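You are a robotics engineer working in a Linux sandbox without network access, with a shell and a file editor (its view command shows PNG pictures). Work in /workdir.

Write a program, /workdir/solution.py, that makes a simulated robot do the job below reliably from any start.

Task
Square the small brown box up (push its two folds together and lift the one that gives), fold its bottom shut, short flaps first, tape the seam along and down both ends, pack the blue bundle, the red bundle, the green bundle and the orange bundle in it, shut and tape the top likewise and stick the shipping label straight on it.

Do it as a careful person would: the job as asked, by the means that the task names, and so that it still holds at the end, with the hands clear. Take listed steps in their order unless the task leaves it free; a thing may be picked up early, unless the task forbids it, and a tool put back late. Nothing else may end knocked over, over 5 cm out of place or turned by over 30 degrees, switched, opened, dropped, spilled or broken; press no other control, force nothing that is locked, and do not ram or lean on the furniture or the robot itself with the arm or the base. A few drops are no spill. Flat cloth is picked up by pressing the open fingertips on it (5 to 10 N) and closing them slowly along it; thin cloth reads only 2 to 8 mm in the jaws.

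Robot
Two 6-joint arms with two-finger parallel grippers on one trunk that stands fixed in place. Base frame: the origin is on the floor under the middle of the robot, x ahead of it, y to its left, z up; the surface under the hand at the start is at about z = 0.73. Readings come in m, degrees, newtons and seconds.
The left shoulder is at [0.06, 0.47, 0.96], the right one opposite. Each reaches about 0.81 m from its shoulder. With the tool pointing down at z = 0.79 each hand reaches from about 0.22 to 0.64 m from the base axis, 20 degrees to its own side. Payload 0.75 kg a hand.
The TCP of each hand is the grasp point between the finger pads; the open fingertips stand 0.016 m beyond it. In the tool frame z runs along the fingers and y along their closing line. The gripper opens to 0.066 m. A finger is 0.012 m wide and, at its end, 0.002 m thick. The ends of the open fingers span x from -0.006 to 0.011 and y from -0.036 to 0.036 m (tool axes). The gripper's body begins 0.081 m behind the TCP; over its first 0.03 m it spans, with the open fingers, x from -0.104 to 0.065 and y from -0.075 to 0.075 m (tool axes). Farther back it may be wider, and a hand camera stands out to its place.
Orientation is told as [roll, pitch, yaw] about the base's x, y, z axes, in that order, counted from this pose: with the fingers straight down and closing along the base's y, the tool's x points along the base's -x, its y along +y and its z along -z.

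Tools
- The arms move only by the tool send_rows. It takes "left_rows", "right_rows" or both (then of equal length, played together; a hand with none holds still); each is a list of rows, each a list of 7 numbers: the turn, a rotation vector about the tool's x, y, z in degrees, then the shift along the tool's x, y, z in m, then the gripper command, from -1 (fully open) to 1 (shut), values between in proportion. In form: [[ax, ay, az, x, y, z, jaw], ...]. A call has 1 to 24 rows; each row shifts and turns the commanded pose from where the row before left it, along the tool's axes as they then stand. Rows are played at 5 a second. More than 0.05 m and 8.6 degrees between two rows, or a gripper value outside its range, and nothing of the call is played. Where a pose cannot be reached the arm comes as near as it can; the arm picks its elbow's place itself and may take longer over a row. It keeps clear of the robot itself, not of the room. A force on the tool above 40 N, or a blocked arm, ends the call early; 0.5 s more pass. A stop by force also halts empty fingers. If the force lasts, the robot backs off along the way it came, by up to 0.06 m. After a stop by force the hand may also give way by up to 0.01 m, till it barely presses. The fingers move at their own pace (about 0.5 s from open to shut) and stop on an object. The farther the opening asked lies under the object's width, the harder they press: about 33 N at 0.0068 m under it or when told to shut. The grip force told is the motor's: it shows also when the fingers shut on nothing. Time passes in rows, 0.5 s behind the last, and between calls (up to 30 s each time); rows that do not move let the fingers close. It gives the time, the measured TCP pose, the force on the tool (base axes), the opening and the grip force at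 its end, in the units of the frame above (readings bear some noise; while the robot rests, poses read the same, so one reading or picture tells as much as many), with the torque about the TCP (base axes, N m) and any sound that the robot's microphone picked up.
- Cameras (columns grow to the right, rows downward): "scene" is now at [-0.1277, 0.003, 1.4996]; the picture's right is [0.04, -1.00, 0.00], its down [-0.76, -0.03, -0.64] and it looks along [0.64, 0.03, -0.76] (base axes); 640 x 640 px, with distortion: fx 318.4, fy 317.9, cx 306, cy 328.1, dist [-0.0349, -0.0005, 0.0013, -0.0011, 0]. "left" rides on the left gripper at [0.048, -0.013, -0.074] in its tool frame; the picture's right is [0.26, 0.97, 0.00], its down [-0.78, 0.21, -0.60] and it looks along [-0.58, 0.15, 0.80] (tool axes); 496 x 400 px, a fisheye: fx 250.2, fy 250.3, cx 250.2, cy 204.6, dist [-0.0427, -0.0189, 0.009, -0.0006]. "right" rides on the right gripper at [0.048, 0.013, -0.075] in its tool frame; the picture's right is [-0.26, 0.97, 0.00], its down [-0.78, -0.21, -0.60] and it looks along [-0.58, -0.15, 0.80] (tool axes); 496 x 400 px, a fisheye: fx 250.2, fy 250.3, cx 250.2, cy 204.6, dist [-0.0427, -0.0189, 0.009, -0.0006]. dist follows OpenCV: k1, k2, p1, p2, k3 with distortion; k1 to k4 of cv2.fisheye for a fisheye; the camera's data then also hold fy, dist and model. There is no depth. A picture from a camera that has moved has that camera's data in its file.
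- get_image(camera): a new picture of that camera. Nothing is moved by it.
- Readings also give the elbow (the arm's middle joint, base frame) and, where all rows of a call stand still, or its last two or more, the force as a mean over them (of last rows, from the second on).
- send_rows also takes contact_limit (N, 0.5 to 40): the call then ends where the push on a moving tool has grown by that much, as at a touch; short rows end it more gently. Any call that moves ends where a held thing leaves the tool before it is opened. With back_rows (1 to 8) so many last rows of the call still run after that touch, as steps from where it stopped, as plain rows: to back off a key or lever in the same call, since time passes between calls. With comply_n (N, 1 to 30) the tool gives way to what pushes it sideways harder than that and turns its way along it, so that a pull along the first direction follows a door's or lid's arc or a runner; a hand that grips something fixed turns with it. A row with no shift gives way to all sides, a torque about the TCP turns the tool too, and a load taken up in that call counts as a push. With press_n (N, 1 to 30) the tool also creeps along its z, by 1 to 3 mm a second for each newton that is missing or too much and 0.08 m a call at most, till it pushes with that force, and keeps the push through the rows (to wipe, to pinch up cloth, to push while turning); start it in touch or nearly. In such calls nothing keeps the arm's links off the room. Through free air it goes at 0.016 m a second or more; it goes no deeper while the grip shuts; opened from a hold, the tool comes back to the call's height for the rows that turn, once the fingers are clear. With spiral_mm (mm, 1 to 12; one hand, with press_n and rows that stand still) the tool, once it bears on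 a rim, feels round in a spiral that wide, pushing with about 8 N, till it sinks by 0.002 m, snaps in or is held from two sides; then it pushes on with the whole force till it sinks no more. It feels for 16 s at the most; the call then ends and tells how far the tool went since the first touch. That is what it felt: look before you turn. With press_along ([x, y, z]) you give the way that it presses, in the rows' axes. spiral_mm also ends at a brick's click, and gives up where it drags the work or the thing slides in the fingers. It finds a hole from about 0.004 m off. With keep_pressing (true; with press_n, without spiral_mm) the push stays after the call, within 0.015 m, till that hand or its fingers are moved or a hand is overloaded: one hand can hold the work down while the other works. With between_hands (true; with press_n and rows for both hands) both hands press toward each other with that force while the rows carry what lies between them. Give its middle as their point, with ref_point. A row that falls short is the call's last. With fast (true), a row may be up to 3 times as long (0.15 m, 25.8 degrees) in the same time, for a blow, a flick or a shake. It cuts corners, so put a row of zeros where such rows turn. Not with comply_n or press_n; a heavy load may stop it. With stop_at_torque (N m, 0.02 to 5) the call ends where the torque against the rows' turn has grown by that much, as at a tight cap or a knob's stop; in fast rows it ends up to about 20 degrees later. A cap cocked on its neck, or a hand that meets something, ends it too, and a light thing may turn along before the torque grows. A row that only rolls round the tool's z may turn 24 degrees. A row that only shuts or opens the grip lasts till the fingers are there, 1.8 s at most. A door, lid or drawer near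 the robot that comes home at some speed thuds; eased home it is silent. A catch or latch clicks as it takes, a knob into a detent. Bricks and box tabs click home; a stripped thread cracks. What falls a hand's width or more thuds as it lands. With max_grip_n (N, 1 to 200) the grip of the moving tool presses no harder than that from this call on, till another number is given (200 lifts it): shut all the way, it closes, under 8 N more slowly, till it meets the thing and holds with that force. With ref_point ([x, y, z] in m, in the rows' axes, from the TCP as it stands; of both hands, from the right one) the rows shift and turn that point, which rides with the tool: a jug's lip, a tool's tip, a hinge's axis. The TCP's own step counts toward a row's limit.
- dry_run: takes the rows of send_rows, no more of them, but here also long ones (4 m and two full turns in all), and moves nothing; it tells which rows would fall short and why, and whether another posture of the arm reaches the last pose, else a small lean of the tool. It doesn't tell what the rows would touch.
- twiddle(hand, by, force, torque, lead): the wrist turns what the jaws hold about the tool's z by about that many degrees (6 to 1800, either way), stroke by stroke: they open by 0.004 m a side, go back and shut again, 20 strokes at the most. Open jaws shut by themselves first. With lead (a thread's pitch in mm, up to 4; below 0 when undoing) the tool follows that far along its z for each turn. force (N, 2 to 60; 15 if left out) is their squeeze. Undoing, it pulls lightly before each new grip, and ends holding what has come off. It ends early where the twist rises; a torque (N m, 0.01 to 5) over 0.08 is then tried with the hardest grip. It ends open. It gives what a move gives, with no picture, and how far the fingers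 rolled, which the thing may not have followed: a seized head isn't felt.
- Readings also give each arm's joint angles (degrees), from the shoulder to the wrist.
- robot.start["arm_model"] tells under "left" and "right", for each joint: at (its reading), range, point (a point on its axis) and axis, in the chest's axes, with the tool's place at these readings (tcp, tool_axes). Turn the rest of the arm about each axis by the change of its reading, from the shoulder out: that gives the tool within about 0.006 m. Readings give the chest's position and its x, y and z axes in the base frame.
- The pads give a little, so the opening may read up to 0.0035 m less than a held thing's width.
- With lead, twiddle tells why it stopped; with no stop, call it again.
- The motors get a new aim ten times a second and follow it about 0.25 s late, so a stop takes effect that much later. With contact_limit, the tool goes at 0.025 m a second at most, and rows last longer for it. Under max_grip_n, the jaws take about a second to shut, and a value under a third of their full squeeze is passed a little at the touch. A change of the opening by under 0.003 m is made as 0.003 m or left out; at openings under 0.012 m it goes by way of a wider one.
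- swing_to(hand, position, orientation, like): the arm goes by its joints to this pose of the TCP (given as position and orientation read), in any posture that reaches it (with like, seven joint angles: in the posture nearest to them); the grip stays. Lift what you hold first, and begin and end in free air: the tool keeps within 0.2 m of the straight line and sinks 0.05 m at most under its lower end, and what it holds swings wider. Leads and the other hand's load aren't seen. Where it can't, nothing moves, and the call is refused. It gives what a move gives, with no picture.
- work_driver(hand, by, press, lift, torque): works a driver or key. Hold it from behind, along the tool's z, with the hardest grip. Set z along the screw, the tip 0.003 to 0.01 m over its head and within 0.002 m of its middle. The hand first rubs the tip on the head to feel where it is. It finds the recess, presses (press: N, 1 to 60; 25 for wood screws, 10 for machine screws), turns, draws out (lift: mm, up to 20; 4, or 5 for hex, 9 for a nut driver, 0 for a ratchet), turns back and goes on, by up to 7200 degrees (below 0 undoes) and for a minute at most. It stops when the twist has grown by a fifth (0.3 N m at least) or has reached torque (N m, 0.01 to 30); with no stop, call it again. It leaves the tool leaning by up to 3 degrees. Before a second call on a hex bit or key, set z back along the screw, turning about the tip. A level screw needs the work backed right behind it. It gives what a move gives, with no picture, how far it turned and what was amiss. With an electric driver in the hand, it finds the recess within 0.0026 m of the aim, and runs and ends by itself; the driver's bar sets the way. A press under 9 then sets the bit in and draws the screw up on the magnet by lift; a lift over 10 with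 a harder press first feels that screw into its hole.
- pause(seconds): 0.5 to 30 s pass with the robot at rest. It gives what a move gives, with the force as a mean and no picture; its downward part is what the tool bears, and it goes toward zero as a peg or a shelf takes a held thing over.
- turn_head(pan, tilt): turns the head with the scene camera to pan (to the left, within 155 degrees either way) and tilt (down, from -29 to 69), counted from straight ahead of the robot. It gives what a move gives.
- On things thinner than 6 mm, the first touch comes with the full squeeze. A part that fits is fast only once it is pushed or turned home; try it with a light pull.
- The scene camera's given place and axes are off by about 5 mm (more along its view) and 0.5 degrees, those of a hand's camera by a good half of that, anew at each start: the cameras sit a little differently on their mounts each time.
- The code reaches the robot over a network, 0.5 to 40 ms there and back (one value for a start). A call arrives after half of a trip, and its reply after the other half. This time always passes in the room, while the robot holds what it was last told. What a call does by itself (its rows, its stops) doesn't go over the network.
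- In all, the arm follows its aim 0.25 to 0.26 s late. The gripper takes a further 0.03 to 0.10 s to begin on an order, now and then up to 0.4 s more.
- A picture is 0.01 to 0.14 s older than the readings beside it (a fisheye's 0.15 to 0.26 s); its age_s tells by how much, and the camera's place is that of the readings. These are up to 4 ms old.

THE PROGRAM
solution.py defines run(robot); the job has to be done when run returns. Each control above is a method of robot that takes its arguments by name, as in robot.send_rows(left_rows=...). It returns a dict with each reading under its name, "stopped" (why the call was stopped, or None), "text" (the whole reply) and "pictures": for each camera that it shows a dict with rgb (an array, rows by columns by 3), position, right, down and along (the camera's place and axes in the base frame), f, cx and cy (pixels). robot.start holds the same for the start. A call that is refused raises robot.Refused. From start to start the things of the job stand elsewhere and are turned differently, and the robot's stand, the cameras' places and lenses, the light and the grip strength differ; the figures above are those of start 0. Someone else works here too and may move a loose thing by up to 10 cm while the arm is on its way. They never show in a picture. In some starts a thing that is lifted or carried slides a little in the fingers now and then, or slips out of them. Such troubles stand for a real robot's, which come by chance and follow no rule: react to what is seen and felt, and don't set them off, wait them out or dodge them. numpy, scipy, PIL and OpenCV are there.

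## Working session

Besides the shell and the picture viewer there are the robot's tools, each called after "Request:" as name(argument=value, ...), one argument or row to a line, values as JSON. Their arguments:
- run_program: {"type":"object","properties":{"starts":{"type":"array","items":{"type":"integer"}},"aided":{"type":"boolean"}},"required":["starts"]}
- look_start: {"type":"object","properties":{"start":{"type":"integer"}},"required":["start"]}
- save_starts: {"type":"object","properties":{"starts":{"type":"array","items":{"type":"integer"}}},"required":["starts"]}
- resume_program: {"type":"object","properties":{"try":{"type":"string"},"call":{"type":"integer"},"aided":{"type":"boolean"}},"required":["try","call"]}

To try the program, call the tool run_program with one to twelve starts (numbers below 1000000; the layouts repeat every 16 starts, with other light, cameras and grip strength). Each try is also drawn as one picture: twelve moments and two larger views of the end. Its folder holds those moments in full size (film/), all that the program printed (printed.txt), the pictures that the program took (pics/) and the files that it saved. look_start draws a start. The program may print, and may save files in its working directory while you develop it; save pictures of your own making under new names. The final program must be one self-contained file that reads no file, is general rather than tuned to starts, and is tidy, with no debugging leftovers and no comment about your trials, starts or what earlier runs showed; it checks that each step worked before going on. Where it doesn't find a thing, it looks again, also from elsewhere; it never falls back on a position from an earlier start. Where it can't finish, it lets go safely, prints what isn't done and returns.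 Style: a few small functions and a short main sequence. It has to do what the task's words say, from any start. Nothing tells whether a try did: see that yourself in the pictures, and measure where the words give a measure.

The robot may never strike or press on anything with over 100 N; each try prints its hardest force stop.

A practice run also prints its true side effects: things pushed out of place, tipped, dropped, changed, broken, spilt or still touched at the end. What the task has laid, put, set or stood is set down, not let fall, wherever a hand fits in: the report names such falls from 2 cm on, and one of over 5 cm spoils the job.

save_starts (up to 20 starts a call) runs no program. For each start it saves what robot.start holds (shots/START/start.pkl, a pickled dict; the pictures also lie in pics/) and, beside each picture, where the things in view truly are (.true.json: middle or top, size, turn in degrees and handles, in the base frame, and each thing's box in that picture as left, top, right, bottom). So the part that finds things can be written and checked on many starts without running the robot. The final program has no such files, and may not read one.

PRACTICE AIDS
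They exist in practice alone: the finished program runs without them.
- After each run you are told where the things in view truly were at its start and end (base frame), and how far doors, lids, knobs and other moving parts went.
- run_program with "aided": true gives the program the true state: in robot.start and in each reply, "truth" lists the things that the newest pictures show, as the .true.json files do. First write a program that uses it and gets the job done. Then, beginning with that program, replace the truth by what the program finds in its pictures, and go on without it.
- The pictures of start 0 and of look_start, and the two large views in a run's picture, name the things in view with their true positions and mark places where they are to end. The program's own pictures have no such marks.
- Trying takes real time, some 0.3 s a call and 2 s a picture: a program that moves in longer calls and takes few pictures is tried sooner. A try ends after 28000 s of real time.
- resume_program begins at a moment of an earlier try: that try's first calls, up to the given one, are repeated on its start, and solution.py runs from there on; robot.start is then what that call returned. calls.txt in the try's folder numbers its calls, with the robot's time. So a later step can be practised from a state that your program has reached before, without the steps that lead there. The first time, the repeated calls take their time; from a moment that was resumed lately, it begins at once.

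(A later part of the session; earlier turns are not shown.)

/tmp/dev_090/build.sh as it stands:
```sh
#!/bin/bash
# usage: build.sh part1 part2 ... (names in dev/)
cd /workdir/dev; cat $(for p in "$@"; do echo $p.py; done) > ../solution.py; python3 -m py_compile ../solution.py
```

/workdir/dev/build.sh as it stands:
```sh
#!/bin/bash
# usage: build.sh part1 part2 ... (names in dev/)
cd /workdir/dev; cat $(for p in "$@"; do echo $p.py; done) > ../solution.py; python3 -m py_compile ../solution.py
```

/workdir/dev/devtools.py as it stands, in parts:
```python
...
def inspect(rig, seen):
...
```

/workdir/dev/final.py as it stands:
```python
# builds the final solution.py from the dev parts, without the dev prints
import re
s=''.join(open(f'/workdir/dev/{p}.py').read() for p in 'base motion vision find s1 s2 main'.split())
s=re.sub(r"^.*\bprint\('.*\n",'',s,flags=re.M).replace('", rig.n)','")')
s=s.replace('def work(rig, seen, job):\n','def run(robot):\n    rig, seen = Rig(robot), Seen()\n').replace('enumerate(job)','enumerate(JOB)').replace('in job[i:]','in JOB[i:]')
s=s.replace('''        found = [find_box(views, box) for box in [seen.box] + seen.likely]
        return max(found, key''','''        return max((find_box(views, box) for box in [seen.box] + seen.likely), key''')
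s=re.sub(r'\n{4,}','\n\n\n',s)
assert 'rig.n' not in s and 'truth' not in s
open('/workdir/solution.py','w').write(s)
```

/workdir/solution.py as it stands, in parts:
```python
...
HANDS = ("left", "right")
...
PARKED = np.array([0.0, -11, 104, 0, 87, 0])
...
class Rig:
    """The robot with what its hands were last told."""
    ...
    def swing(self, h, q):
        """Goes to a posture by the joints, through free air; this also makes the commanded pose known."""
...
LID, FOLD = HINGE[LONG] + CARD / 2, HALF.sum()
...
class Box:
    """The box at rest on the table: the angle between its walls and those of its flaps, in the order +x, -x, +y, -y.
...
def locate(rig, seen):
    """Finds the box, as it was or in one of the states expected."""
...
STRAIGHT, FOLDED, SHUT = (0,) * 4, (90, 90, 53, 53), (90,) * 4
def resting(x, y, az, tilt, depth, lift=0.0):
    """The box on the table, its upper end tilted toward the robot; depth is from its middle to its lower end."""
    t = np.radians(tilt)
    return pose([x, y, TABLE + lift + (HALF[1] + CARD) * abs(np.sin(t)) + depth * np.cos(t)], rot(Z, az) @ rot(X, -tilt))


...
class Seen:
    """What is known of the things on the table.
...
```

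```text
truly, at the end (base frame, m): small brown box middle [0.428, 0.001, 0.792], turned -34.0 degrees; blue bundle middle [0.459, -0.118, 0.787], turned 57.0 degrees; red bundle middle [0.429, -0.098, 0.787], turned -123.0 degrees; green bundle middle [0.328, -0.031, 0.787], turned -124.0 degrees; orange bundle middle [0.379, -0.065, 0.783], turned 57.0 degrees; shipping label middle [0.368, -0.103, 0.855], turned 56.0 degrees; red tape gun middle [0.474, -0.536, 0.759], turned -3.0 degrees; label feeder middle [0.513, -0.319, 0.767], turned -98.0 degrees; small brown box back top flap middle [0.363, -0.108, 0.853], turned to 90.2 degrees (shut 90.0, open 0.0); small brown box back wall middle [0.34, -0.143, 0.792], turned to 92.2 degrees (shut 90.0, open 0.0); small brown box right top flap middle [0.441, -0.111, 0.849], turned to 89.9 degrees (shut 90.0, open 0.0); small brown box right wall middle [0.477, -0.133, 0.792], turned to 87.8 degrees (shut 90.0, open 0.0)
truly, parts that move: small brown box back bottom flap turns from 90 (shut) to 0 (open) degrees: 0 at the start, 0 to 90.3 on the way, 90 at the end; small brown box front bottom flap turns from 90 (shut) to 0 (open) degrees: 0 at the start, 0 to 90.3 on the way, 90 at the end; small brown box left bottom flap turns from 90 (shut) to 0 (open) degrees: 0 at the start, -0.4 to 143.6 on the way, 89.7 at the end; small brown box back wall turns from 90 (shut) to 0 (open) degrees: 178 at the start, 45 to 178 on the way, 92.2 at the end; small brown box left wall turns from 90 (shut) to 0 (open) degrees: 2 at the start, 2 to 135 on the way, 87.8 at the end; small brown box back top flap turns from 90 (shut) to 0 (open) degrees: 0 at the start, 0 to 90.3 on the way, 90.2 at the end; small brown box left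 top flap turns from 90 (shut) to 0 (open) degrees: 0 at the start, -1.2 to 99 on the way, 89.9 at the end; small brown box front top flap turns from 90 (shut) to 0 (open) degrees: 0 at the start, 0 to 90.3 on the way, 90.2 at the end
All done.

start 104: the program ran to its end; ended at 1215 s after 1008 calls; force stops 0; side effects: none; picture: runs/092_start104/film.png
truly, at the start (base frame, m): small brown box middle [0.404, -0.047, 0.732], turned -72.0 degrees; blue bundle middle [0.312, 0.208, 0.78], turned 91.0 degrees; small brown box inside top [0.352, -0.064, 0.816], turned -72.0 degrees; red bundle middle [0.423, 0.192, 0.78], turned -90.0 degrees; green bundle middle [0.524, 0.172, 0.78], turned -96.0 degrees; orange bundle middle [0.64, 0.235, 0.78], turned 87.0 degrees; shipping label middle [0.529, -0.364, 0.805], turned -98.0 degrees; small brown box left bottom flap middle [0.302, -0.051, 0.739], turned to 0.0 degrees (shut 90.0, open 0.0); small brown box front bottom flap middle [0.307, -0.079, 0.732], turned to 0.0 degrees (shut 90.0, open 0.0); small brown box left wall middle [0.396, -0.021, 0.739], turned to 2.0 degrees (shut 90.0, open 0.0); small brown box back bottom flap middle [0.358, -0.236, 0.741], turned to 0.0 degrees (shut 90.0, open 0.0); small brown box back wall middle [0.456, -0.204, 0.741], turned to 178.0 degrees (shut 90.0, open 0.0); small brown box left top flap middle [0.489, 0.01, 0.739], turned to 0.0 degrees (shut 90.0, open 0.0); small brown box front top flap middle [0.502, -0.015, 0.732], turned to -0.0 degrees (shut 90.0, open 0.0); small brown box back top flap middle [0.553, -0.172, 0.741], turned to 0.0 degrees (shut 90.0, open 0.0); label feeder middle [0.555, -0.368, 0.767], turned -98.0 degrees
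truly, at the end (base frame, m): small brown box middle [0.43, 0.002, 0.792], turned -32.0 degrees; blue bundle middle [0.459, -0.118, 0.787], turned 58.0 degrees; red bundle middle [0.423, -0.095, 0.787], turned -123.0 degrees; green bundle middle [0.321, -0.035, 0.787], turned -122.0 degrees; orange bundle middle [0.378, -0.068, 0.783], turned 59.0 degrees; shipping label middle [0.361, -0.1, 0.855], turned 58.0 degrees; label feeder middle [0.555, -0.368, 0.767], turned -98.0 degrees; red tape gun middle [0.541, -0.576, 0.759], turned 9.0 degrees; small brown box back top flap middle [0.364, -0.107, 0.853], turned to 90.2 degrees (shut 90.0, open 0.0); small brown box back wall middle [0.343, -0.143, 0.792], turned to 90.5 degrees (shut 90.0, open 0.0); small brown box right top flap middle [0.446, -0.107, 0.849], turned to 89.9 degrees (shut 90.0, open 0.0); small brown box right wall middle [0.481, -0.129, 0.792], turned to 89.5 degrees (shut 90.0, open 0.0)
truly, parts that move: small brown box left bottom flap turns from 90 (shut) to 0 (open) degrees: 0 at the start, -0.9 to 145.1 on the way, 89.7 at the end; small brown box front bottom flap turns from 90 (shut) to 0 (open) degrees: 0 at the start, -0.3 to 90.3 on the way, 90 at the end; small brown box left wall turns from 90 (shut) to 0 (open) degrees: 2 at the start, 2 to 135 on the way, 89.5 at the end; small brown box back bottom flap turns from 90 (shut) to 0 (open) degrees: 0 at the start, -0.1 to 90.3 on the way, 90 at the end; small brown box back wall turns from 90 (shut) to 0 (open) degrees: 178 at the start, 45 to 178 on the way, 90.5 at the end; small brown box left top flap turns from 90 (shut) to 0 (open) degrees: 0 at the start, -0.3 to 100.1 on the way, 89.9 at the end; small brown box front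 top flap turns from 90 (shut) to 0 (open) degrees: -0 at the start, -1 to 90.3 on the way, 90.2 at the end; small brown box back top flap turns from 90 (shut) to 0 (open) degrees: 0 at the start, -3.2 to 90.3 on the way, 90.2 at the end
All done.

start 105: the program ran to its end; ended at 1201 s after 993 calls; force stops 0; side effects: none; picture: runs/092_start105/film.png
truly, at the start (base frame, m): blue bundle middle [0.337, 0.186, 0.78], turned 83.0 degrees; small brown box inside top [0.391, -0.028, 0.816], turned -90.0 degrees; red bundle middle [0.347, 0.302, 0.78], turned 174.0 degrees; green bundle middle [0.429, 0.176, 0.78], turned -106.0 degrees; orange bundle middle [0.631, 0.198, 0.78], turned -156.0 degrees; shipping label middle [0.521, -0.39, 0.805], turned -90.0 degrees; small brown box front bottom flap middle [0.343, -0.028, 0.732], turned to 0.0 degrees (shut 90.0, open 0.0); small brown box left bottom flap middle [0.347, 0.0, 0.739], turned to 0.0 degrees (shut 90.0, open 0.0); small brown box back bottom flap middle [0.343, -0.192, 0.741], turned to 0.0 degrees (shut 90.0, open 0.0); small brown box left wall middle [0.446, 0.0, 0.739], turned to 2.0 degrees (shut 90.0, open 0.0); small brown box back wall middle [0.446, -0.192, 0.741], turned to 178.0 degrees (shut 90.0, open 0.0); small brown box left top flap middle [0.545, 0.0, 0.739], turned to 0.0 degrees (shut 90.0, open 0.0); small brown box front top flap middle [0.549, -0.028, 0.732], turned to 0.0 degrees (shut 90.0, open 0.0); small brown box back top flap middle [0.549, -0.192, 0.741], turned to 0.0 degrees (shut 90.0, open 0.0); leaflet middle [0.735, -0.11, 0.863], turned -90.0 degrees; label feeder middle [0.547, -0.39, 0.767], turned -90.0 degrees
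truly, at the end (base frame, m): small brown box middle [0.427, 0.003, 0.792], turned -35.0 degrees; blue bundle middle [0.449, -0.112, 0.787], turned 55.0 degrees; red bundle middle [0.419, -0.089, 0.787], turned -125.0 degrees; green bundle middle [0.323, -0.024, 0.787], turned -126.0 degrees; orange bundle middle [0.373, -0.063, 0.783], turned -123.0 degrees; shipping label middle [0.352, -0.098, 0.855], turned 55.0 degrees; red tape gun middle [0.468, -0.545, 0.759], turned 3.0 degrees; label feeder middle [0.547, -0.39, 0.767], turned -90.0 degrees; small brown box back top flap middle [0.358, -0.104, 0.853], turned to 90.2 degrees (shut 90.0, open 0.0); small brown box right top flap middle [0.437, -0.109, 0.849], turned to 89.9 degrees (shut 90.0, open 0.0); small brown box back wall middle [0.334, -0.138, 0.792], turned to 92.0 degrees (shut 90.0, open 0.0); small brown box right wall middle [0.472, -0.132, 0.792], turned to 88.0 degrees (shut 90.0, open 0.0)
truly, parts that move: small brown box front bottom flap turns from 90 (shut) to 0 (open) degrees: 0 at the start, 0 to 90.3 on the way, 90 at the end; small brown box left bottom flap turns from 90 (shut) to 0 (open) degrees: 0 at the start, -1.6 to 143.3 on the way, 89.7 at the end; small brown box back bottom flap turns from 90 (shut) to 0 (open) degrees: 0 at the start, 0 to 90.3 on the way, 90 at the end; small brown box left wall turns from 90 (shut) to 0 (open) degrees: 2 at the start, 2 to 135 on the way, 88 at the end; small brown box back wall turns from 90 (shut) to 0 (open) degrees: 178 at the start, 45 to 178 on the way, 92 at the end; small brown box left top flap turns from 90 (shut) to 0 (open) degrees: 0 at the start, -1.4 to 99.5 on the way, 89.9 at the end; small brown box front top flap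 turns from 90 (shut) to 0 (open) degrees: 0 at the start, 0 to 90.3 on the way, 90.2 at the end; small brown box back top flap turns from 90 (shut) to 0 (open) degrees: 0 at the start, -1.4 to 90.3 on the way, 90.2 at the end
All done.

start 106: the program ran to its end; ended at 1210 s after 978 calls; force stops 0; side effects: none; picture: runs/092_start106/film.png
truly, at the start (base frame, m): small brown box middle [0.455, -0.019, 0.732], turned -89.0 degrees; blue bundle middle [0.375, 0.277, 0.78], turned -120.0 degrees; small brown box inside top [0.4, -0.02, 0.816], turned -89.0 degrees; red bundle middle [0.466, 0.21, 0.78], turned -91.0 degrees; green bundle middle [0.534, 0.315, 0.78], turned -88.0 degrees; orange bundle middle [0.688, 0.216, 0.78], turned 59.0 degrees; shipping label middle [0.545, -0.38, 0.805], turned -83.0 degrees; small brown box back bottom flap middle [0.355, -0.186, 0.741], turned to 0.0 degrees (shut 90.0, open 0.0); small brown box front bottom flap middle [0.352, -0.021, 0.732], turned to 0.0 degrees (shut 90.0, open 0.0); small brown box left bottom flap middle [0.356, 0.007, 0.739], turned to 0.0 degrees (shut 90.0, open 0.0); small brown box back wall middle [0.457, -0.184, 0.741], turned to 178.0 degrees (shut 90.0, open 0.0); small brown box left wall middle [0.454, 0.008, 0.739], turned to 2.0 degrees (shut 90.0, open 0.0); small brown box back top flap middle [0.56, -0.183, 0.741], turned to 0.0 degrees (shut 90.0, open 0.0); small brown box front top flap middle [0.557, -0.018, 0.732], turned to 0.0 degrees (shut 90.0, open 0.0); small brown box left top flap middle [0.553, 0.01, 0.739], turned to 0.0 degrees (shut 90.0, open 0.0); label feeder middle [0.571, -0.377, 0.767], turned -83.0 degrees
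truly, at the end (base frame, m): small brown box middle [0.453, 0.008, 0.792], turned -36.0 degrees; blue bundle middle [0.482, -0.11, 0.787], turned -125.0 degrees; red bundle middle [0.451, -0.091, 0.787], turned -125.0 degrees; green bundle middle [0.351, -0.02, 0.787], turned -124.0 degrees; orange bundle middle [0.404, -0.055, 0.783], turned 59.0 degrees; shipping label middle [0.387, -0.096, 0.855], turned 54.0 degrees; label feeder middle [0.571, -0.377, 0.767], turned -83.0 degrees; red tape gun middle [0.595, -0.598, 0.759], turned -4.0 degrees; small brown box back top flap middle [0.385, -0.098, 0.853], turned to 90.2 degrees (shut 90.0, open 0.0); small brown box back wall middle [0.36, -0.132, 0.792], turned to 92.3 degrees (shut 90.0, open 0.0); small brown box right top flap middle [0.463, -0.104, 0.849], turned to 89.9 degrees (shut 90.0, open 0.0)
truly, parts that move: small brown box back bottom flap turns from 90 (shut) to 0 (open) degrees: 0 at the start, 0 to 90.3 on the way, 90 at the end; small brown box front bottom flap turns from 90 (shut) to 0 (open) degrees: 0 at the start, 0 to 90.3 on the way, 90 at the end; small brown box left bottom flap turns from 90 (shut) to 0 (open) degrees: 0 at the start, -0.1 to 143.7 on the way, 89.7 at the end; small brown box back wall turns from 90 (shut) to 0 (open) degrees: 178 at the start, 45 to 178 on the way, 92.3 at the end; small brown box left wall turns from 90 (shut) to 0 (open) degrees: 2 at the start, 2 to 135 on the way, 87.7 at the end; small brown box back top flap turns from 90 (shut) to 0 (open) degrees: 0 at the start, -0.7 to 90.3 on the way, 90.2 at the end; small brown box front top flap turns from 90 (shut) to 0 (open) degrees: 0 at the start, 0 to 90.3 on the way, 90.2 at the end; small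 brown box left top flap turns from 90 (shut) to 0 (open) degrees: 0 at the start, -0.8 to 99.6 on the way, 89.9 at the end
Trouble in pack: stopped in row 1 (left hand): the held thing left the tool; the commanded pose is now the measured one
All done.

start 107: the program ran to its end; ended at 1160 s after 961 calls; force stops 0; side effects: none; picture: runs/092_start107/film.png
truly, at the start (base frame, m): blue bundle middle [0.311, 0.423, 0.78], turned 71.0 degrees; small brown box inside top [0.395, 0.153, 0.816], turned -91.0 degrees; red bundle middle [0.414, 0.355, 0.78], turned -113.0 degrees; green bundle middle [0.507, 0.4, 0.78], turned -96.0 degrees; orange bundle middle [0.643, 0.45, 0.78], turned 106.0 degrees; shipping label middle [0.534, -0.215, 0.805], turned -87.0 degrees; small brown box back bottom flap middle [0.345, -0.012, 0.741], turned to 0.0 degrees (shut 90.0, open 0.0); small brown box front bottom flap middle [0.347, 0.153, 0.732], turned to 0.0 degrees (shut 90.0, open 0.0); small brown box back wall middle [0.447, -0.013, 0.741], turned to 178.0 degrees (shut 90.0, open 0.0); small brown box left bottom flap middle [0.352, 0.181, 0.739], turned to 0.0 degrees (shut 90.0, open 0.0); small brown box left wall middle [0.45, 0.179, 0.739], turned to 2.0 degrees (shut 90.0, open 0.0); small brown box back top flap middle [0.55, -0.015, 0.741], turned to 0.0 degrees (shut 90.0, open 0.0); small brown box front top flap middle [0.553, 0.15, 0.732], turned to 0.0 degrees (shut 90.0, open 0.0); small brown box left top flap middle [0.549, 0.178, 0.739], turned to 0.0 degrees (shut 90.0, open 0.0); label feeder middle [0.56, -0.214, 0.767], turned -87.0 degrees
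truly, at the end (base frame, m): small brown box middle [0.417, 0.047, 0.792], turned -30.0 degrees; blue bundle middle [0.455, -0.07, 0.787], turned 60.0 degrees; red bundle middle [0.422, -0.051, 0.787], turned -120.0 degrees; green bundle middle [0.314, 0.012, 0.787], turned -119.0 degrees; orange bundle middle [0.371, -0.018, 0.783], turned -118.0 degrees; shipping label middle [0.365, -0.068, 0.855], turned 60.0 degrees; red tape gun middle [0.465, -0.404, 0.759], turned -12.0 degrees; label feeder middle [0.56, -0.214, 0.767], turned -87.0 degrees
truly, parts that move: small brown box back bottom flap turns from 90 (shut) to 0 (open) degrees: 0 at the start, 0 to 90.3 on the way, 90 at the end; small brown box front bottom flap turns from 90 (shut) to 0 (open) degrees: 0 at the start, 0 to 90.3 on the way, 90 at the end; small brown box back wall turns from 90 (shut) to 0 (open) degrees: 178 at the start, 45.6 to 178 on the way, 91.8 at the end; small brown box left bottom flap turns from 90 (shut) to 0 (open) degrees: 0 at the start, -1.9 to 144.1 on the way, 89.7 at the end; small brown box left wall turns from 90 (shut) to 0 (open) degrees: 2 at the start, 2 to 134.4 on the way, 88.2 at the end; small brown box back top flap turns from 90 (shut) to 0 (open) degrees: 0 at the start, -1.6 to 90.3 on the way, 90.2 at the end; small brown box front top flap turns from 90 (shut) to 0 (open) degrees: 0 at the start, 0 to 90.3 on the way, 90.2 at the end; small brown box left top flap turns from 90 (shut) to 0 (open) degrees: 0 at the start, -2.7 to 100.2 on the way, 89.9 at the end
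All done.

start 108: the program ran to its end; ended at 1225 s after 1017 calls; force stops 0; side effects: none; picture: runs/092_start108/film.png
truly, at the start (base frame, m): small brown box middle [0.444, 0.084, 0.732], turned -93.0 degrees; blue bundle middle [0.369, 0.331, 0.78], turned -88.0 degrees; small brown box inside top [0.389, 0.087, 0.816], turned -93.0 degrees; red bundle middle [0.458, 0.299, 0.78], turned -104.0 degrees; green bundle middle [0.555, 0.268, 0.78], turned -91.0 degrees; orange bundle middle [0.671, 0.257, 0.78], turned 6.0 degrees; shipping label middle [0.529, -0.334, 0.805], turned -71.0 degrees; small brown box back bottom flap middle [0.333, -0.075, 0.741], turned to 0.0 degrees (shut 90.0, open 0.0); small brown box back wall middle [0.435, -0.08, 0.741], turned to 178.0 degrees (shut 90.0, open 0.0); small brown box front bottom flap middle [0.341, 0.089, 0.732], turned to 0.0 degrees (shut 90.0, open 0.0); small brown box left bottom flap middle [0.346, 0.117, 0.739], turned to 0.0 degrees (shut 90.0, open 0.0); small brown box left wall middle [0.445, 0.112, 0.739], turned to 2.0 degrees (shut 90.0, open 0.0); small brown box back top flap middle [0.538, -0.086, 0.741], turned to 0.0 degrees (shut 90.0, open 0.0); small brown box front top flap middle [0.546, 0.079, 0.732], turned to 0.0 degrees (shut 90.0, open 0.0); small brown box left top flap middle [0.544, 0.107, 0.739], turned to 0.0 degrees (shut 90.0, open 0.0); label feeder middle [0.553, -0.326, 0.767], turned -71.0 degrees
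truly, at the end (base frame, m): small brown box middle [0.449, 0.012, 0.792], turned -33.0 degrees; blue bundle middle [0.48, -0.106, 0.787], turned -123.0 degrees; red bundle middle [0.45, -0.084, 0.787], turned -123.0 degrees; green bundle middle [0.346, -0.016, 0.787], turned -123.0 degrees; orange bundle middle [0.4, -0.056, 0.783], turned 62.0 degrees; shipping label middle [0.388, -0.096, 0.855], turned 57.0 degrees; label feeder middle [0.553, -0.326, 0.767], turned -71.0 degrees; red tape gun middle [0.566, -0.537, 0.759], turned 7.0 degrees; small brown box back top flap middle [0.384, -0.097, 0.853], turned to 90.2 degrees (shut 90.0, open 0.0); small brown box back wall middle [0.361, -0.132, 0.792], turned to 92.1 degrees (shut 90.0, open 0.0); small brown box right top flap middle [0.462, -0.1, 0.849], turned to 89.9 degrees (shut 90.0, open 0.0)
truly, parts that move: small brown box back bottom flap turns from 90 (shut) to 0 (open) degrees: 0 at the start, 0 to 90.3 on the way, 90 at the end; small brown box back wall turns from 90 (shut) to 0 (open) degrees: 178 at the start, 45.4 to 178 on the way, 92.1 at the end; small brown box front bottom flap turns from 90 (shut) to 0 (open) degrees: 0 at the start, 0 to 90.3 on the way, 90 at the end; small brown box left bottom flap turns from 90 (shut) to 0 (open) degrees: 0 at the start, -0.7 to 143.8 on the way, 89.7 at the end; small brown box left wall turns from 90 (shut) to 0 (open) degrees: 2 at the start, 2 to 134.6 on the way, 87.9 at the end; small brown box back top flap turns from 90 (shut) to 0 (open) degrees: 0 at the start, -0.1 to 90.3 on the way, 90.2 at the end; small brown box front top flap turns from 90 (shut) to 0 (open) degrees: 0 at the start, 0 to 90.3 on the way, 90.1 at the end; small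 brown box left top flap turns from 90 (shut) to 0 (open) degrees: 0 at the start, -0.4 to 99.7 on the way, 89.9 at the end
All done.

start 109: the program ran to its end; ended at 1186 s after 941 calls; force stops 0; side effects: none; picture: runs/092_start109/film.png
truly, at the start (base frame, m): small brown box middle [0.421, 0.039, 0.732], turned -93.0 degrees; blue bundle middle [0.3, 0.257, 0.78], turned 78.0 degrees; small brown box inside top [0.367, 0.042, 0.816], turned -93.0 degrees; red bundle middle [0.426, 0.379, 0.78], turned 131.0 degrees; green bundle middle [0.549, 0.225, 0.78], turned -98.0 degrees; orange bundle middle [0.698, 0.304, 0.78], turned -91.0 degrees; shipping label middle [0.49, -0.317, 0.805], turned -101.0 degrees; small brown box front bottom flap middle [0.319, 0.045, 0.732], turned to 0.0 degrees (shut 90.0, open 0.0); small brown box left bottom flap middle [0.325, 0.072, 0.739], turned to 0.0 degrees (shut 90.0, open 0.0); small brown box back bottom flap middle [0.309, -0.12, 0.741], turned to 0.0 degrees (shut 90.0, open 0.0); small brown box back wall middle [0.412, -0.126, 0.741], turned to 178.0 degrees (shut 90.0, open 0.0); small brown box left wall middle [0.423, 0.067, 0.739], turned to 2.0 degrees (shut 90.0, open 0.0); small brown box left top flap middle [0.522, 0.061, 0.739], turned to 0.0 degrees (shut 90.0, open 0.0); small brown box front top flap middle [0.524, 0.033, 0.732], turned to 0.0 degrees (shut 90.0, open 0.0); small brown box back top flap middle [0.514, -0.132, 0.741], turned to 0.0 degrees (shut 90.0, open 0.0); leaflet middle [0.716, -0.097, 0.863], turned -88.0 degrees
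truly, at the end (base frame, m): small brown box middle [0.425, 0.001, 0.792], turned -34.0 degrees; blue bundle middle [0.45, -0.124, 0.787], turned 56.0 degrees; red bundle middle [0.419, -0.102, 0.787], turned -126.0 degrees; green bundle middle [0.317, -0.029, 0.787], turned -125.0 degrees; orange bundle middle [0.377, -0.071, 0.785], turned -125.0 degrees; shipping label middle [0.356, -0.106, 0.855], turned 57.0 degrees; red tape gun middle [0.498, -0.526, 0.759], turned 4.0 degrees; label feeder middle [0.516, -0.322, 0.767], turned -101.0 degrees; small brown box back top flap middle [0.359, -0.107, 0.853], turned to 90.2 degrees (shut 90.0, open 0.0); small brown box back wall middle [0.335, -0.142, 0.792], turned to 92.1 degrees (shut 90.0, open 0.0); small brown box right top flap middle [0.437, -0.111, 0.849], turned to 89.9 degrees (shut 90.0, open 0.0); small brown box right wall middle [0.472, -0.133, 0.792], turned to 87.9 degrees (shut 90.0, open 0.0)
truly, parts that move: small brown box front bottom flap turns from 90 (shut) to 0 (open) degrees: 0 at the start, 0 to 90.3 on the way, 90 at the end; small brown box left bottom flap turns from 90 (shut) to 0 (open) degrees: 0 at the start, -2.3 to 143.3 on the way, 89.7 at the end; small brown box back bottom flap turns from 90 (shut) to 0 (open) degrees: 0 at the start, 0 to 90.3 on the way, 90 at the end; small brown box back wall turns from 90 (shut) to 0 (open) degrees: 178 at the start, 45 to 178 on the way, 92.1 at the end; small brown box left wall turns from 90 (shut) to 0 (open) degrees: 2 at the start, 2 to 135 on the way, 87.9 at the end; small brown box left top flap turns from 90 (shut) to 0 (open) degrees: 0 at the start, -0.9 to 99.8 on the way, 89.9 at the end; small brown box front top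 flap turns from 90 (shut) to 0 (open) degrees: 0 at the start, -0.4 to 90.3 on the way, 90.2 at the end; small brown box back top flap turns from 90 (shut) to 0 (open) degrees: 0 at the start, -2.1 to 90.3 on the way, 90.2 at the end
All done.

start 110: the program ran to its end; ended at 1166 s after 939 calls; force stops 0; side effects: none; picture: runs/092_start110/film.png
truly, at the start (base frame, m): small brown box middle [0.431, -0.037, 0.732], turned -88.0 degrees; blue bundle middle [0.309, 0.219, 0.78], turned 73.0 degrees; small brown box inside top [0.377, -0.039, 0.816], turned -88.0 degrees; red bundle middle [0.416, 0.21, 0.78], turned -91.0 degrees; green bundle middle [0.534, 0.187, 0.78], turned -72.0 degrees; orange bundle middle [0.612, 0.282, 0.78], turned -87.0 degrees; shipping label middle [0.521, -0.39, 0.805], turned -90.0 degrees; small brown box back bottom flap middle [0.334, -0.205, 0.741], turned to 0.0 degrees (shut 90.0, open 0.0); small brown box front bottom flap middle [0.329, -0.04, 0.732], turned to 0.0 degrees (shut 90.0, open 0.0); small brown box back wall middle [0.436, -0.202, 0.741], turned to 178.0 degrees (shut 90.0, open 0.0); small brown box left bottom flap middle [0.332, -0.013, 0.739], turned to 0.0 degrees (shut 90.0, open 0.0); small brown box left wall middle [0.43, -0.01, 0.739], turned to 2.0 degrees (shut 90.0, open 0.0); small brown box back top flap middle [0.539, -0.199, 0.741], turned to 0.0 degrees (shut 90.0, open 0.0); small brown box front top flap middle [0.534, -0.034, 0.732], turned to 0.0 degrees (shut 90.0, open 0.0); small brown box left top flap middle [0.529, -0.007, 0.739], turned to 0.0 degrees (shut 90.0, open 0.0); label feeder middle [0.547, -0.39, 0.767], turned -90.0 degrees
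truly, at the end (base frame, m): small brown box middle [0.422, 0.007, 0.792], turned -30.0 degrees; blue bundle middle [0.457, -0.108, 0.787], turned 62.0 degrees; red bundle middle [0.422, -0.091, 0.787], turned 62.0 degrees; green bundle middle [0.32, -0.035, 0.787], turned 60.0 degrees; orange bundle middle [0.377, -0.065, 0.783], turned 61.0 degrees; shipping label middle [0.368, -0.105, 0.855], turned 61.0 degrees; red tape gun middle [0.466, -0.551, 0.759], turned 4.0 degrees; label feeder middle [0.547, -0.39, 0.767], turned -90.0 degrees; small brown box back top flap middle [0.364, -0.105, 0.853], turned to 90.2 degrees (shut 90.0, open 0.0); small brown box back wall middle [0.343, -0.141, 0.792], turned to 91.8 degrees (shut 90.0, open 0.0); small brown box right top flap middle [0.443, -0.103, 0.849], turned to 89.9 degrees (shut 90.0, open 0.0)
truly, parts that move: small brown box back bottom flap turns from 90 (shut) to 0 (open) degrees: 0 at the start, 0 to 90.3 on the way, 90 at the end; small brown box front bottom flap turns from 90 (shut) to 0 (open) degrees: 0 at the start, 0 to 90.3 on the way, 90 at the end; small brown box back wall turns from 90 (shut) to 0 (open) degrees: 178 at the start, 45 to 178 on the way, 91.8 at the end; small brown box left bottom flap turns from 90 (shut) to 0 (open) degrees: 0 at the start, -0.9 to 143.3 on the way, 89.7 at the end; small brown box left wall turns from 90 (shut) to 0 (open) degrees: 2 at the start, 2 to 135 on the way, 88.2 at the end; small brown box back top flap turns from 90 (shut) to 0 (open) degrees: 0 at the start, -1.6 to 90.3 on the way, 90.2 at the end; small brown box front top flap turns from 90 (shut) to 0 (open) degrees: 0 at the start, 0 to 90.3 on the way, 90.2 at the end; small brown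 box left top flap turns from 90 (shut) to 0 (open) degrees: 0 at the start, -1.1 to 99.5 on the way, 89.9 at the end
All done.

start 111: the program ran to its end; ended at 1117 s after 910 calls; force stops 0; side effects: none; picture: runs/092_start111/film.png
truly, at the start (base frame, m): blue bundle middle [0.291, 0.351, 0.78], turned -101.0 degrees; small brown box inside top [0.391, 0.022, 0.816], turned -90.0 degrees; red bundle middle [0.411, 0.281, 0.78], turned -86.0 degrees; green bundle middle [0.484, 0.33, 0.78], turned -79.0 degrees; orange bundle middle [0.586, 0.354, 0.78], turned 112.0 degrees; shipping label middle [0.521, -0.34, 0.805], turned -90.0 degrees; small brown box back bottom flap middle [0.343, -0.142, 0.741], turned to 0.0 degrees (shut 90.0, open 0.0); small brown box front bottom flap middle [0.343, 0.022, 0.732], turned to 0.0 degrees (shut 90.0, open 0.0); small brown box left bottom flap middle [0.347, 0.05, 0.739], turned to 0.0 degrees (shut 90.0, open 0.0); small brown box back wall middle [0.446, -0.142, 0.741], turned to 178.0 degrees (shut 90.0, open 0.0); small brown box left wall middle [0.446, 0.05, 0.739], turned to 2.0 degrees (shut 90.0, open 0.0); small brown box back top flap middle [0.549, -0.142, 0.741], turned to 0.0 degrees (shut 90.0, open 0.0); small brown box left top flap middle [0.545, 0.05, 0.739], turned to 0.0 degrees (shut 90.0, open 0.0); small brown box front top flap middle [0.549, 0.022, 0.732], turned to 0.0 degrees (shut 90.0, open 0.0)
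truly, at the end (base frame, m): small brown box middle [0.436, 0.004, 0.792], turned -33.0 degrees; blue bundle middle [0.471, -0.114, 0.787], turned -122.0 degrees; red bundle middle [0.439, -0.094, 0.787], turned -122.0 degrees; green bundle middle [0.333, -0.026, 0.787], turned 58.0 degrees; orange bundle middle [0.387, -0.056, 0.783], turned -122.0 degrees; shipping label middle [0.371, -0.103, 0.855], turned 58.0 degrees; red tape gun middle [0.464, -0.5, 0.759], turned 3.0 degrees; label feeder middle [0.547, -0.34, 0.767], turned -90.0 degrees; small brown box back top flap middle [0.37, -0.104, 0.853], turned to 90.2 degrees (shut 90.0, open 0.0); small brown box back wall middle [0.347, -0.139, 0.792], turned to 90.8 degrees (shut 90.0, open 0.0); small brown box right top flap middle [0.45, -0.106, 0.849], turned to 89.9 degrees (shut 90.0, open 0.0); small brown box right wall middle [0.486, -0.128, 0.792], turned to 89.2 degrees (shut 90.0, open 0.0)
truly, parts that move: small brown box back bottom flap turns from 90 (shut) to 0 (open) degrees: 0 at the start, 0 to 90.3 on the way, 90 at the end; small brown box front bottom flap turns from 90 (shut) to 0 (open) degrees: 0 at the start, 0 to 90.3 on the way, 90 at the end; small brown box left bottom flap turns from 90 (shut) to 0 (open) degrees: 0 at the start, -0.1 to 144 on the way, 89.7 at the end; small brown box back wall turns from 90 (shut) to 0 (open) degrees: 178 at the start, 45 to 178 on the way, 90.8 at the end; small brown box left wall turns from 90 (shut) to 0 (open) degrees: 2 at the start, 2 to 135 on the way, 89.2 at the end; small brown box back top flap turns from 90 (shut) to 0 (open) degrees: 0 at the start, -1.5 to 90.3 on the way, 90.2 at the end; small brown box left top flap turns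 from 90 (shut) to 0 (open) degrees: 0 at the start, -0.6 to 97.7 on the way, 89.9 at the end; small brown box front top flap turns from 90 (shut) to 0 (open) degrees: 0 at the start, 0 to 90.3 on the way, 90.1 at the end
All done.
```

```bash
cd /workdir; ls runs/092_start100 runs/092_start100/film; ls runs/092_start100/pics | tail -4; grep -n -i "rip\|snap" runs/092_start100/calls.txt | head -3; head -c 600 runs/092_start100/calls.txt
cat > /tmp/endp.py <<'E'
import sys,glob
from PIL import Image, ImageDraw
ds=sorted(glob.glob(f'/workdir/runs/{sys.argv[1]}_*'))
W=Image.new('RGB',(4*420,((len(ds)+3)//4)*330))
for k,d in enumerate(ds):
    p=sorted(glob.glob(d+'/pics/*scene.png'),key=lambda f:int(f.split('/')[-1].split('_')[0]))[-1]
    im=Image.open(p).convert('RGB').crop((270,270,480,435)).resize((420,330),Image.LANCZOS); ImageDraw.Draw(im).text((4,4),d.split('_')[-1],fill=(255,0,0))
    W.paste(im,(k%4*420,k//4*330))
W.save('/tmp/m.png')
E
python3 /tmp/endp.py 092
```

```text
runs/092_start100:
calls.txt
film
film.png
pics
printed.txt
solution.py

runs/092_start100/film:
00_0s.png
01_105s.png
02_353s.png
03_505s.png
04_663s.png
05_721s.png
06_802s.png
07_918s.png
08_1059s.png
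09_1073s.png
10_1127s.png
11_1162s.png
981_scene.json
981_scene.png
983_scene.json
983_scene.png
1 1.7 s swing_to
2 3.7 s swing_to
3 4.4 s send_rows
4 5.1 s send_rows
5 6.2 s turn_head
6 7.2 s pause
7 7.2 s get_image
8 9.6 s swing_to
9 10.6 s pause
10 10.6 s get_image
11 12.6 s swing_to
12 13.6 s pause
13 13.7 s get_image
14 15.3 s swing_to
15 16.3 s pause
16 16.3 s get_image
17 17.7 s swing_to
18 19.1 s swing_to
19 20.1 s pause
20 20.2 s get_image
21 21.9 s swing_to
22 22.9 s pause
23 22.9 s get_image
24 24.9 s swing_to
25 25.9 s pause
26 26.0 s get_image
27 27.9 s swing_to
28 29.0 s pause
29 29.0 s get_image
30 30.6 s swing_to
31 31.7 s pause
32 31.7 s get_image
33 33.1 s swing_to
34 34
```

View /tmp/m.png

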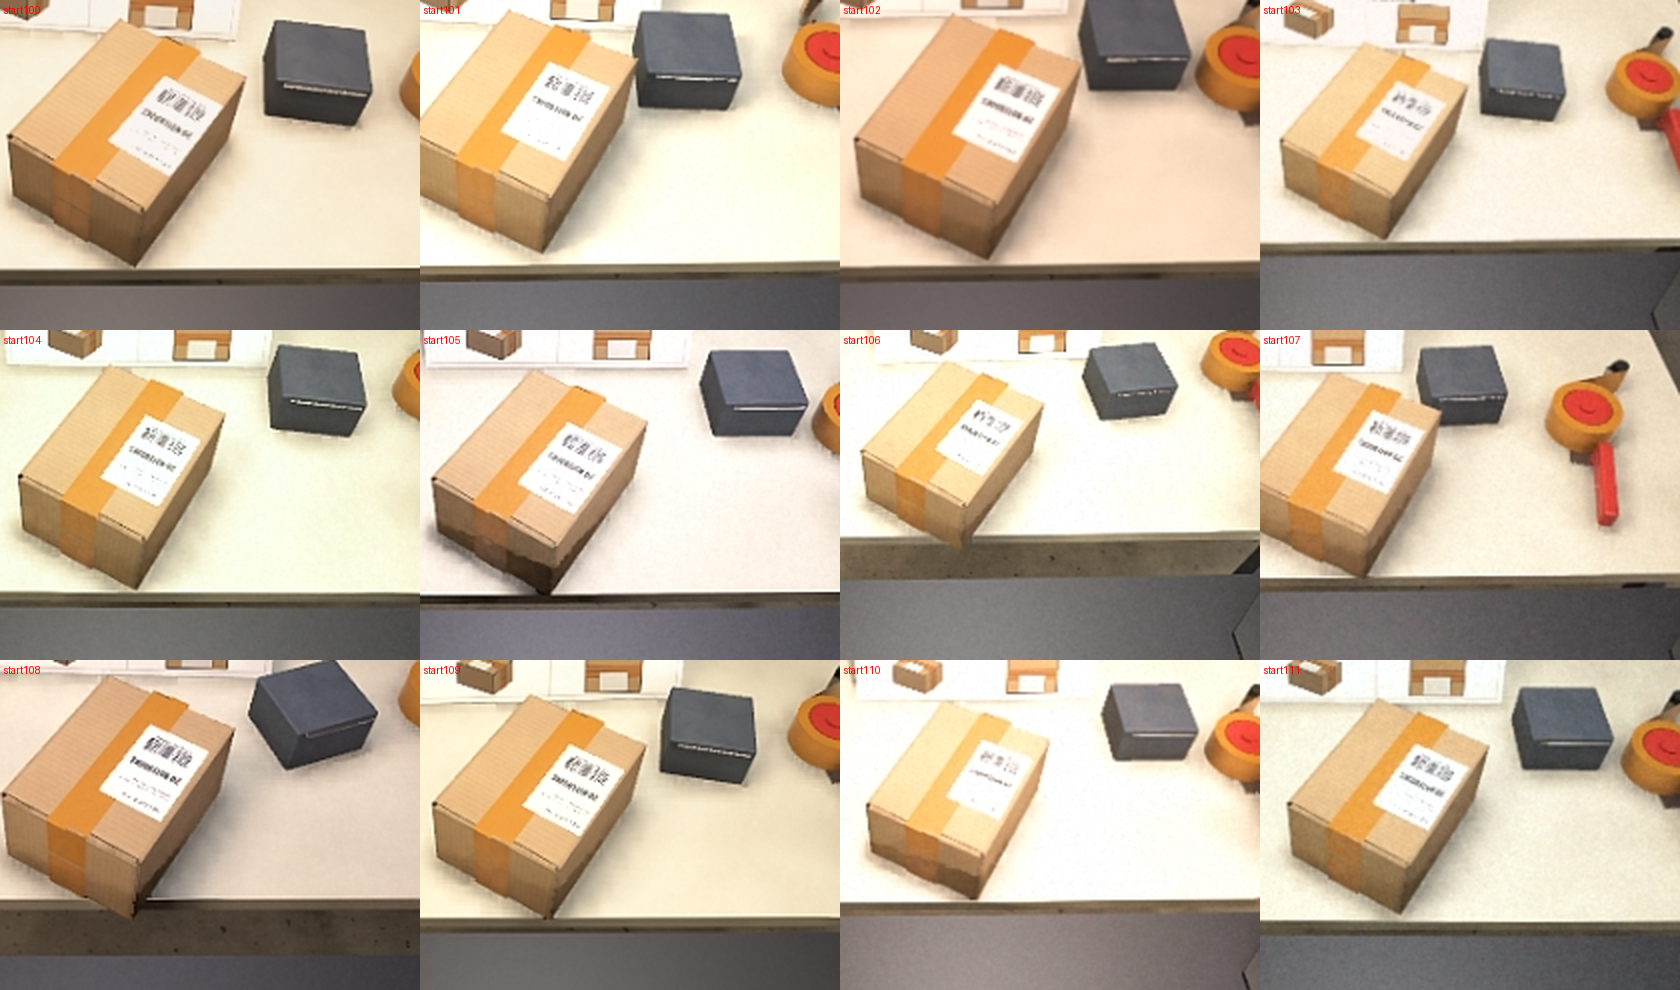

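```bash
cd /workdir; python3 - <<'E'
import glob
from PIL import Image, ImageDraw
d='runs/092_start100'
ps=sorted(glob.glob(d+'/pics/*right.png'),key=lambda f:int(f.split('/')[-1].split('_')[0]))[-5:]
ims=[Image.open(p).convert('RGB') for p in ps]+[Image.open(d+'/film.png').convert('RGB').crop((712,600,1208,1000))]
W=Image.new('RGB',(3*496,800))
for k,im in enumerate(ims):
    im=im.rotate(180); ImageDraw.Draw(im).text((4,4),(ps+['end'])[k].split('/')[-1],fill=(0,255,0)); W.paste(im,(k%3*496,k//3*400))
W.save('/tmp/m.png')
E
tail -2 runs/092_start100/calls.txt
```

```text
944 1162.0 s pause
945 1162.1 s get_image
```

View /tmp/m.png

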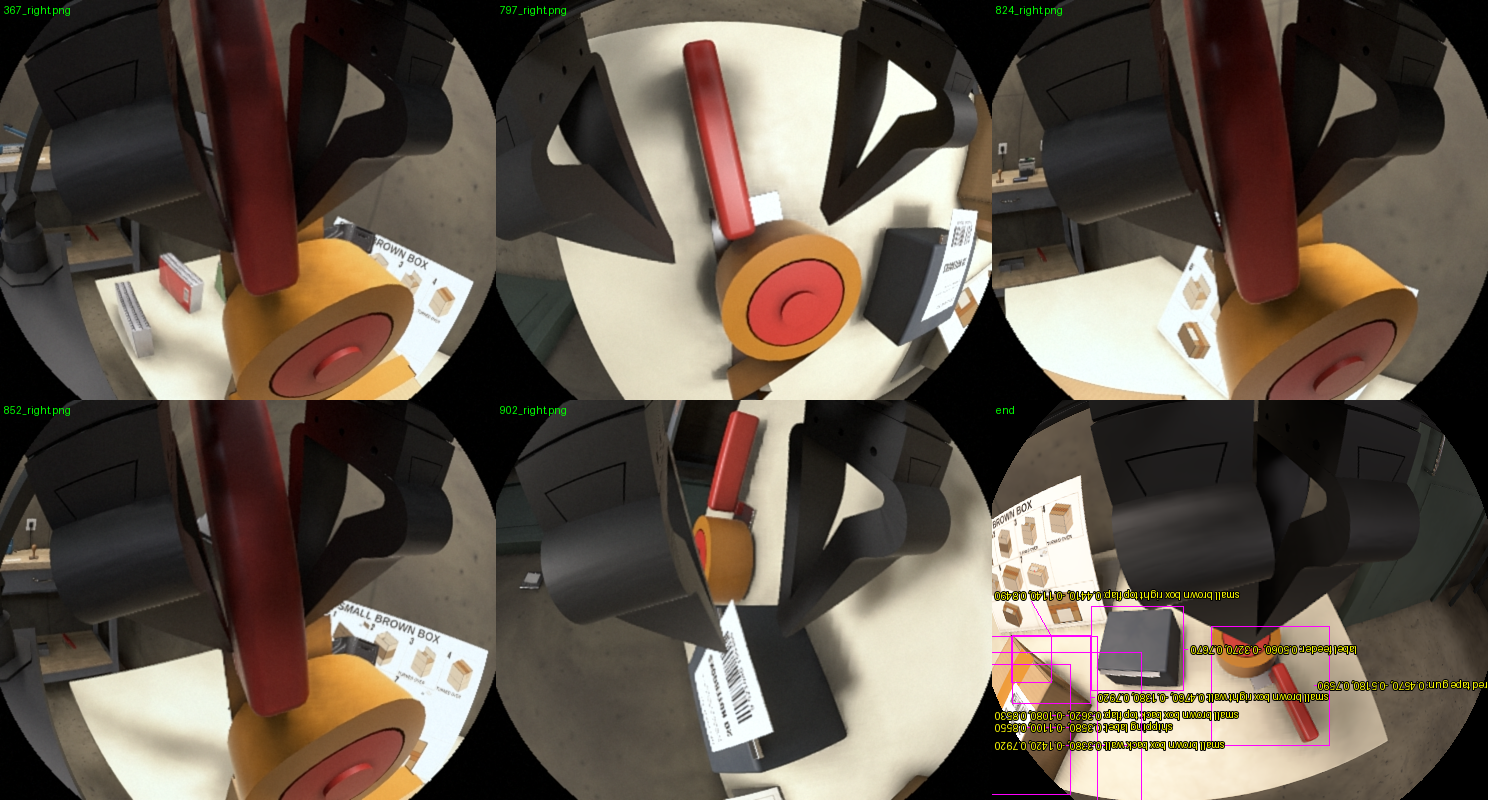

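```bash
cd /workdir; cat > dev/t4.py <<'E'
@guarded
def run(robot):
    rig, seen = Rig(robot), Seen()
    for h in HANDS: rig.swing(h, PARKED)
    seen.box = Box(resting(0.385, -0.07, 146, 0, LID), 90, SHUT, SHUT)
    locate(rig, seen); inspect(rig, seen)
E
dev/build.sh base motion vision find s1 s2 main devtools t4; cat dev/ends.py; for d in runs/092_*; do echo -n "$d $(tail -1 $d/calls.txt | cut -d' ' -f1); "; done
```

```text
exec(open('/workdir/dev/off.py').read())
import sys
ims=[]
for r in sys.argv[2:]:
  L=[e for e in load(r) if 'pic' in e]
  k=[i for i,e in enumerate(L) if 'inspect' in e['stack']]
  for i in k+([k[-1]+1] if k[-1]+1<len(L) else []):
    e=L[i]; ims.append(overlay(view_of(e),[],**(dict(up=3.4,centre=(.38,-.08,float(sys.argv[1]))) if e['camera']=='scene' else {})))
sheet(ims,3 if len(ims)<7 else 4,scale=.8 if len(ims)<7 else .65)
runs/092_start100 945; runs/092_start101 969; runs/092_start102 951; runs/092_start103 1023; runs/092_start104 1007; runs/092_start105 992; runs/092_start106 975; runs/092_start107 960; runs/092_start108 1014; runs/092_start109 940; runs/092_start110 938; runs/092_start111 910; 
```

Request:
resume_program(
  try="092_start100",
  call=945,
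)

```text
start 100: the program ran to its end; ended at 1188 s after 24 calls; force stops 0; side effects: none; picture: runs/093_start100/film.png
truly, at the start (base frame, m): blue bundle middle [0.298, 0.221, 0.78], turned -96.0 degrees; small brown box inside top [0.368, 0.032, 0.816], turned -90.0 degrees; red bundle middle [0.424, 0.239, 0.78], turned 94.0 degrees; green bundle middle [0.554, 0.274, 0.78], turned 75.0 degrees; orange bundle middle [0.662, 0.271, 0.78], turned 96.0 degrees; shipping label middle [0.48, -0.323, 0.805], turned -99.0 degrees; small brown box left bottom flap middle [0.324, 0.06, 0.739], turned to 0.0 degrees (shut 90.0, open 0.0); small brown box front bottom flap middle [0.32, 0.032, 0.732], turned to 0.0 degrees (shut 90.0, open 0.0); small brown box back bottom flap middle [0.319, -0.132, 0.741], turned to 0.0 degrees (shut 90.0, open 0.0); small brown box left wall middle [0.422, 0.06, 0.739], turned to 2.0 degrees (shut 90.0, open 0.0); small brown box back wall middle [0.422, -0.133, 0.741], turned to 178.0 degrees (shut 90.0, open 0.0); small brown box left top flap middle [0.521, 0.06, 0.739], turned to 0.0 degrees (shut 90.0, open 0.0); small brown box front top flap middle [0.525, 0.032, 0.732], turned to 0.0 degrees (shut 90.0, open 0.0); small brown box back top flap middle [0.525, -0.133, 0.741], turned to 0.0 degrees (shut 90.0, open 0.0)
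truly, at the end (base frame, m): small brown box middle [0.432, -0.002, 0.792], turned -36.0 degrees; shipping label middle [0.358, -0.11, 0.855], turned 54.0 degrees; red tape gun middle [0.457, -0.518, 0.759], turned 8.0 degrees; label feeder middle [0.506, -0.327, 0.767], turned -99.0 degrees; small brown box back top flap middle [0.362, -0.108, 0.853], turned to 90.2 degrees (shut 90.0, open 0.0); small brown box right top flap middle [0.441, -0.114, 0.849], turned to 89.9 degrees (shut 90.0, open 0.0); small brown box back wall middle [0.338, -0.142, 0.792], turned to 92.0 degrees (shut 90.0, open 0.0); small brown box right wall middle [0.476, -0.138, 0.792], turned to 88.0 degrees (shut 90.0, open 0.0)
truly, parts that move: small brown box left bottom flap turns from 90 (shut) to 0 (open) degrees: 0 at the start, -2.7 to 143 on the way, 89.7 at the end; small brown box front bottom flap turns from 90 (shut) to 0 (open) degrees: 0 at the start, 0 to 90.3 on the way, 90 at the end; small brown box back bottom flap turns from 90 (shut) to 0 (open) degrees: 0 at the start, 0 to 90.3 on the way, 90 at the end; small brown box left wall turns from 90 (shut) to 0 (open) degrees: 2 at the start, 2 to 135 on the way, 88 at the end; small brown box back wall turns from 90 (shut) to 0 (open) degrees: 178 at the start, 45 to 178 on the way, 92 at the end; small brown box left top flap turns from 90 (shut) to 0 (open) degrees: 0 at the start, -1.6 to 99.7 on the way, 89.9 at the end; small brown box front top flap turns from 90 (shut) to 0 (open) degrees: 0 at the start, -1.5 to 90.3 on the way, 90.2 at the end; small brown box back top flap turns from 90 (shut) to 0 (open) degrees: 0 at the start, -1.4 to 90.3 on the way, 90.2 at the end
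```

```bash
cd /workdir; ls -d runs/093*; cat runs/093*/out.txt; ls runs/093*/pics | tail
```

```text
runs/093_start100
   locate 6 [(0.86, 92, [90, 90, 89, 85])]
1005_scene.json
1005_scene.png
1011_scene.json
1011_scene.png
1018_left.json
1018_left.png
1026_right.json
1026_right.png
```

```bash
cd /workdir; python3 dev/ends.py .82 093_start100
```

```text
(no output)
```

View /tmp/m.png

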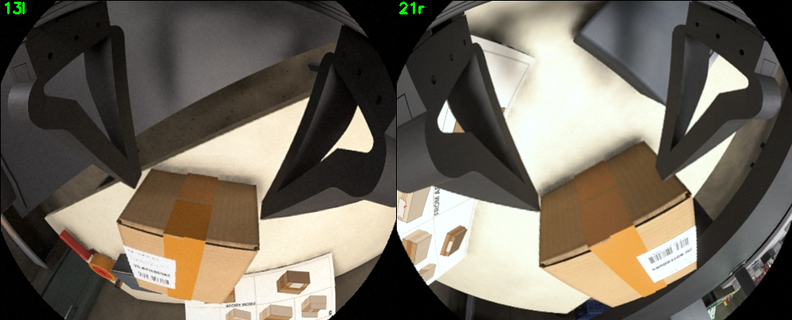

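```bash
cd /workdir; python3 - <<'E'
import glob, numpy as np, cv2
from PIL import Image
ps=sorted(glob.glob('runs/092_start101/pics/*scene.png'),key=lambda f:int(f.split('/')[-1].split('_')[0]))
im=Image.open(ps[0]).convert('RGB'); w=im.crop((245,165,440,305)).resize((1170,840),Image.LANCZOS); w.save('/tmp/m.png')
E
```

```text
(no output)
```

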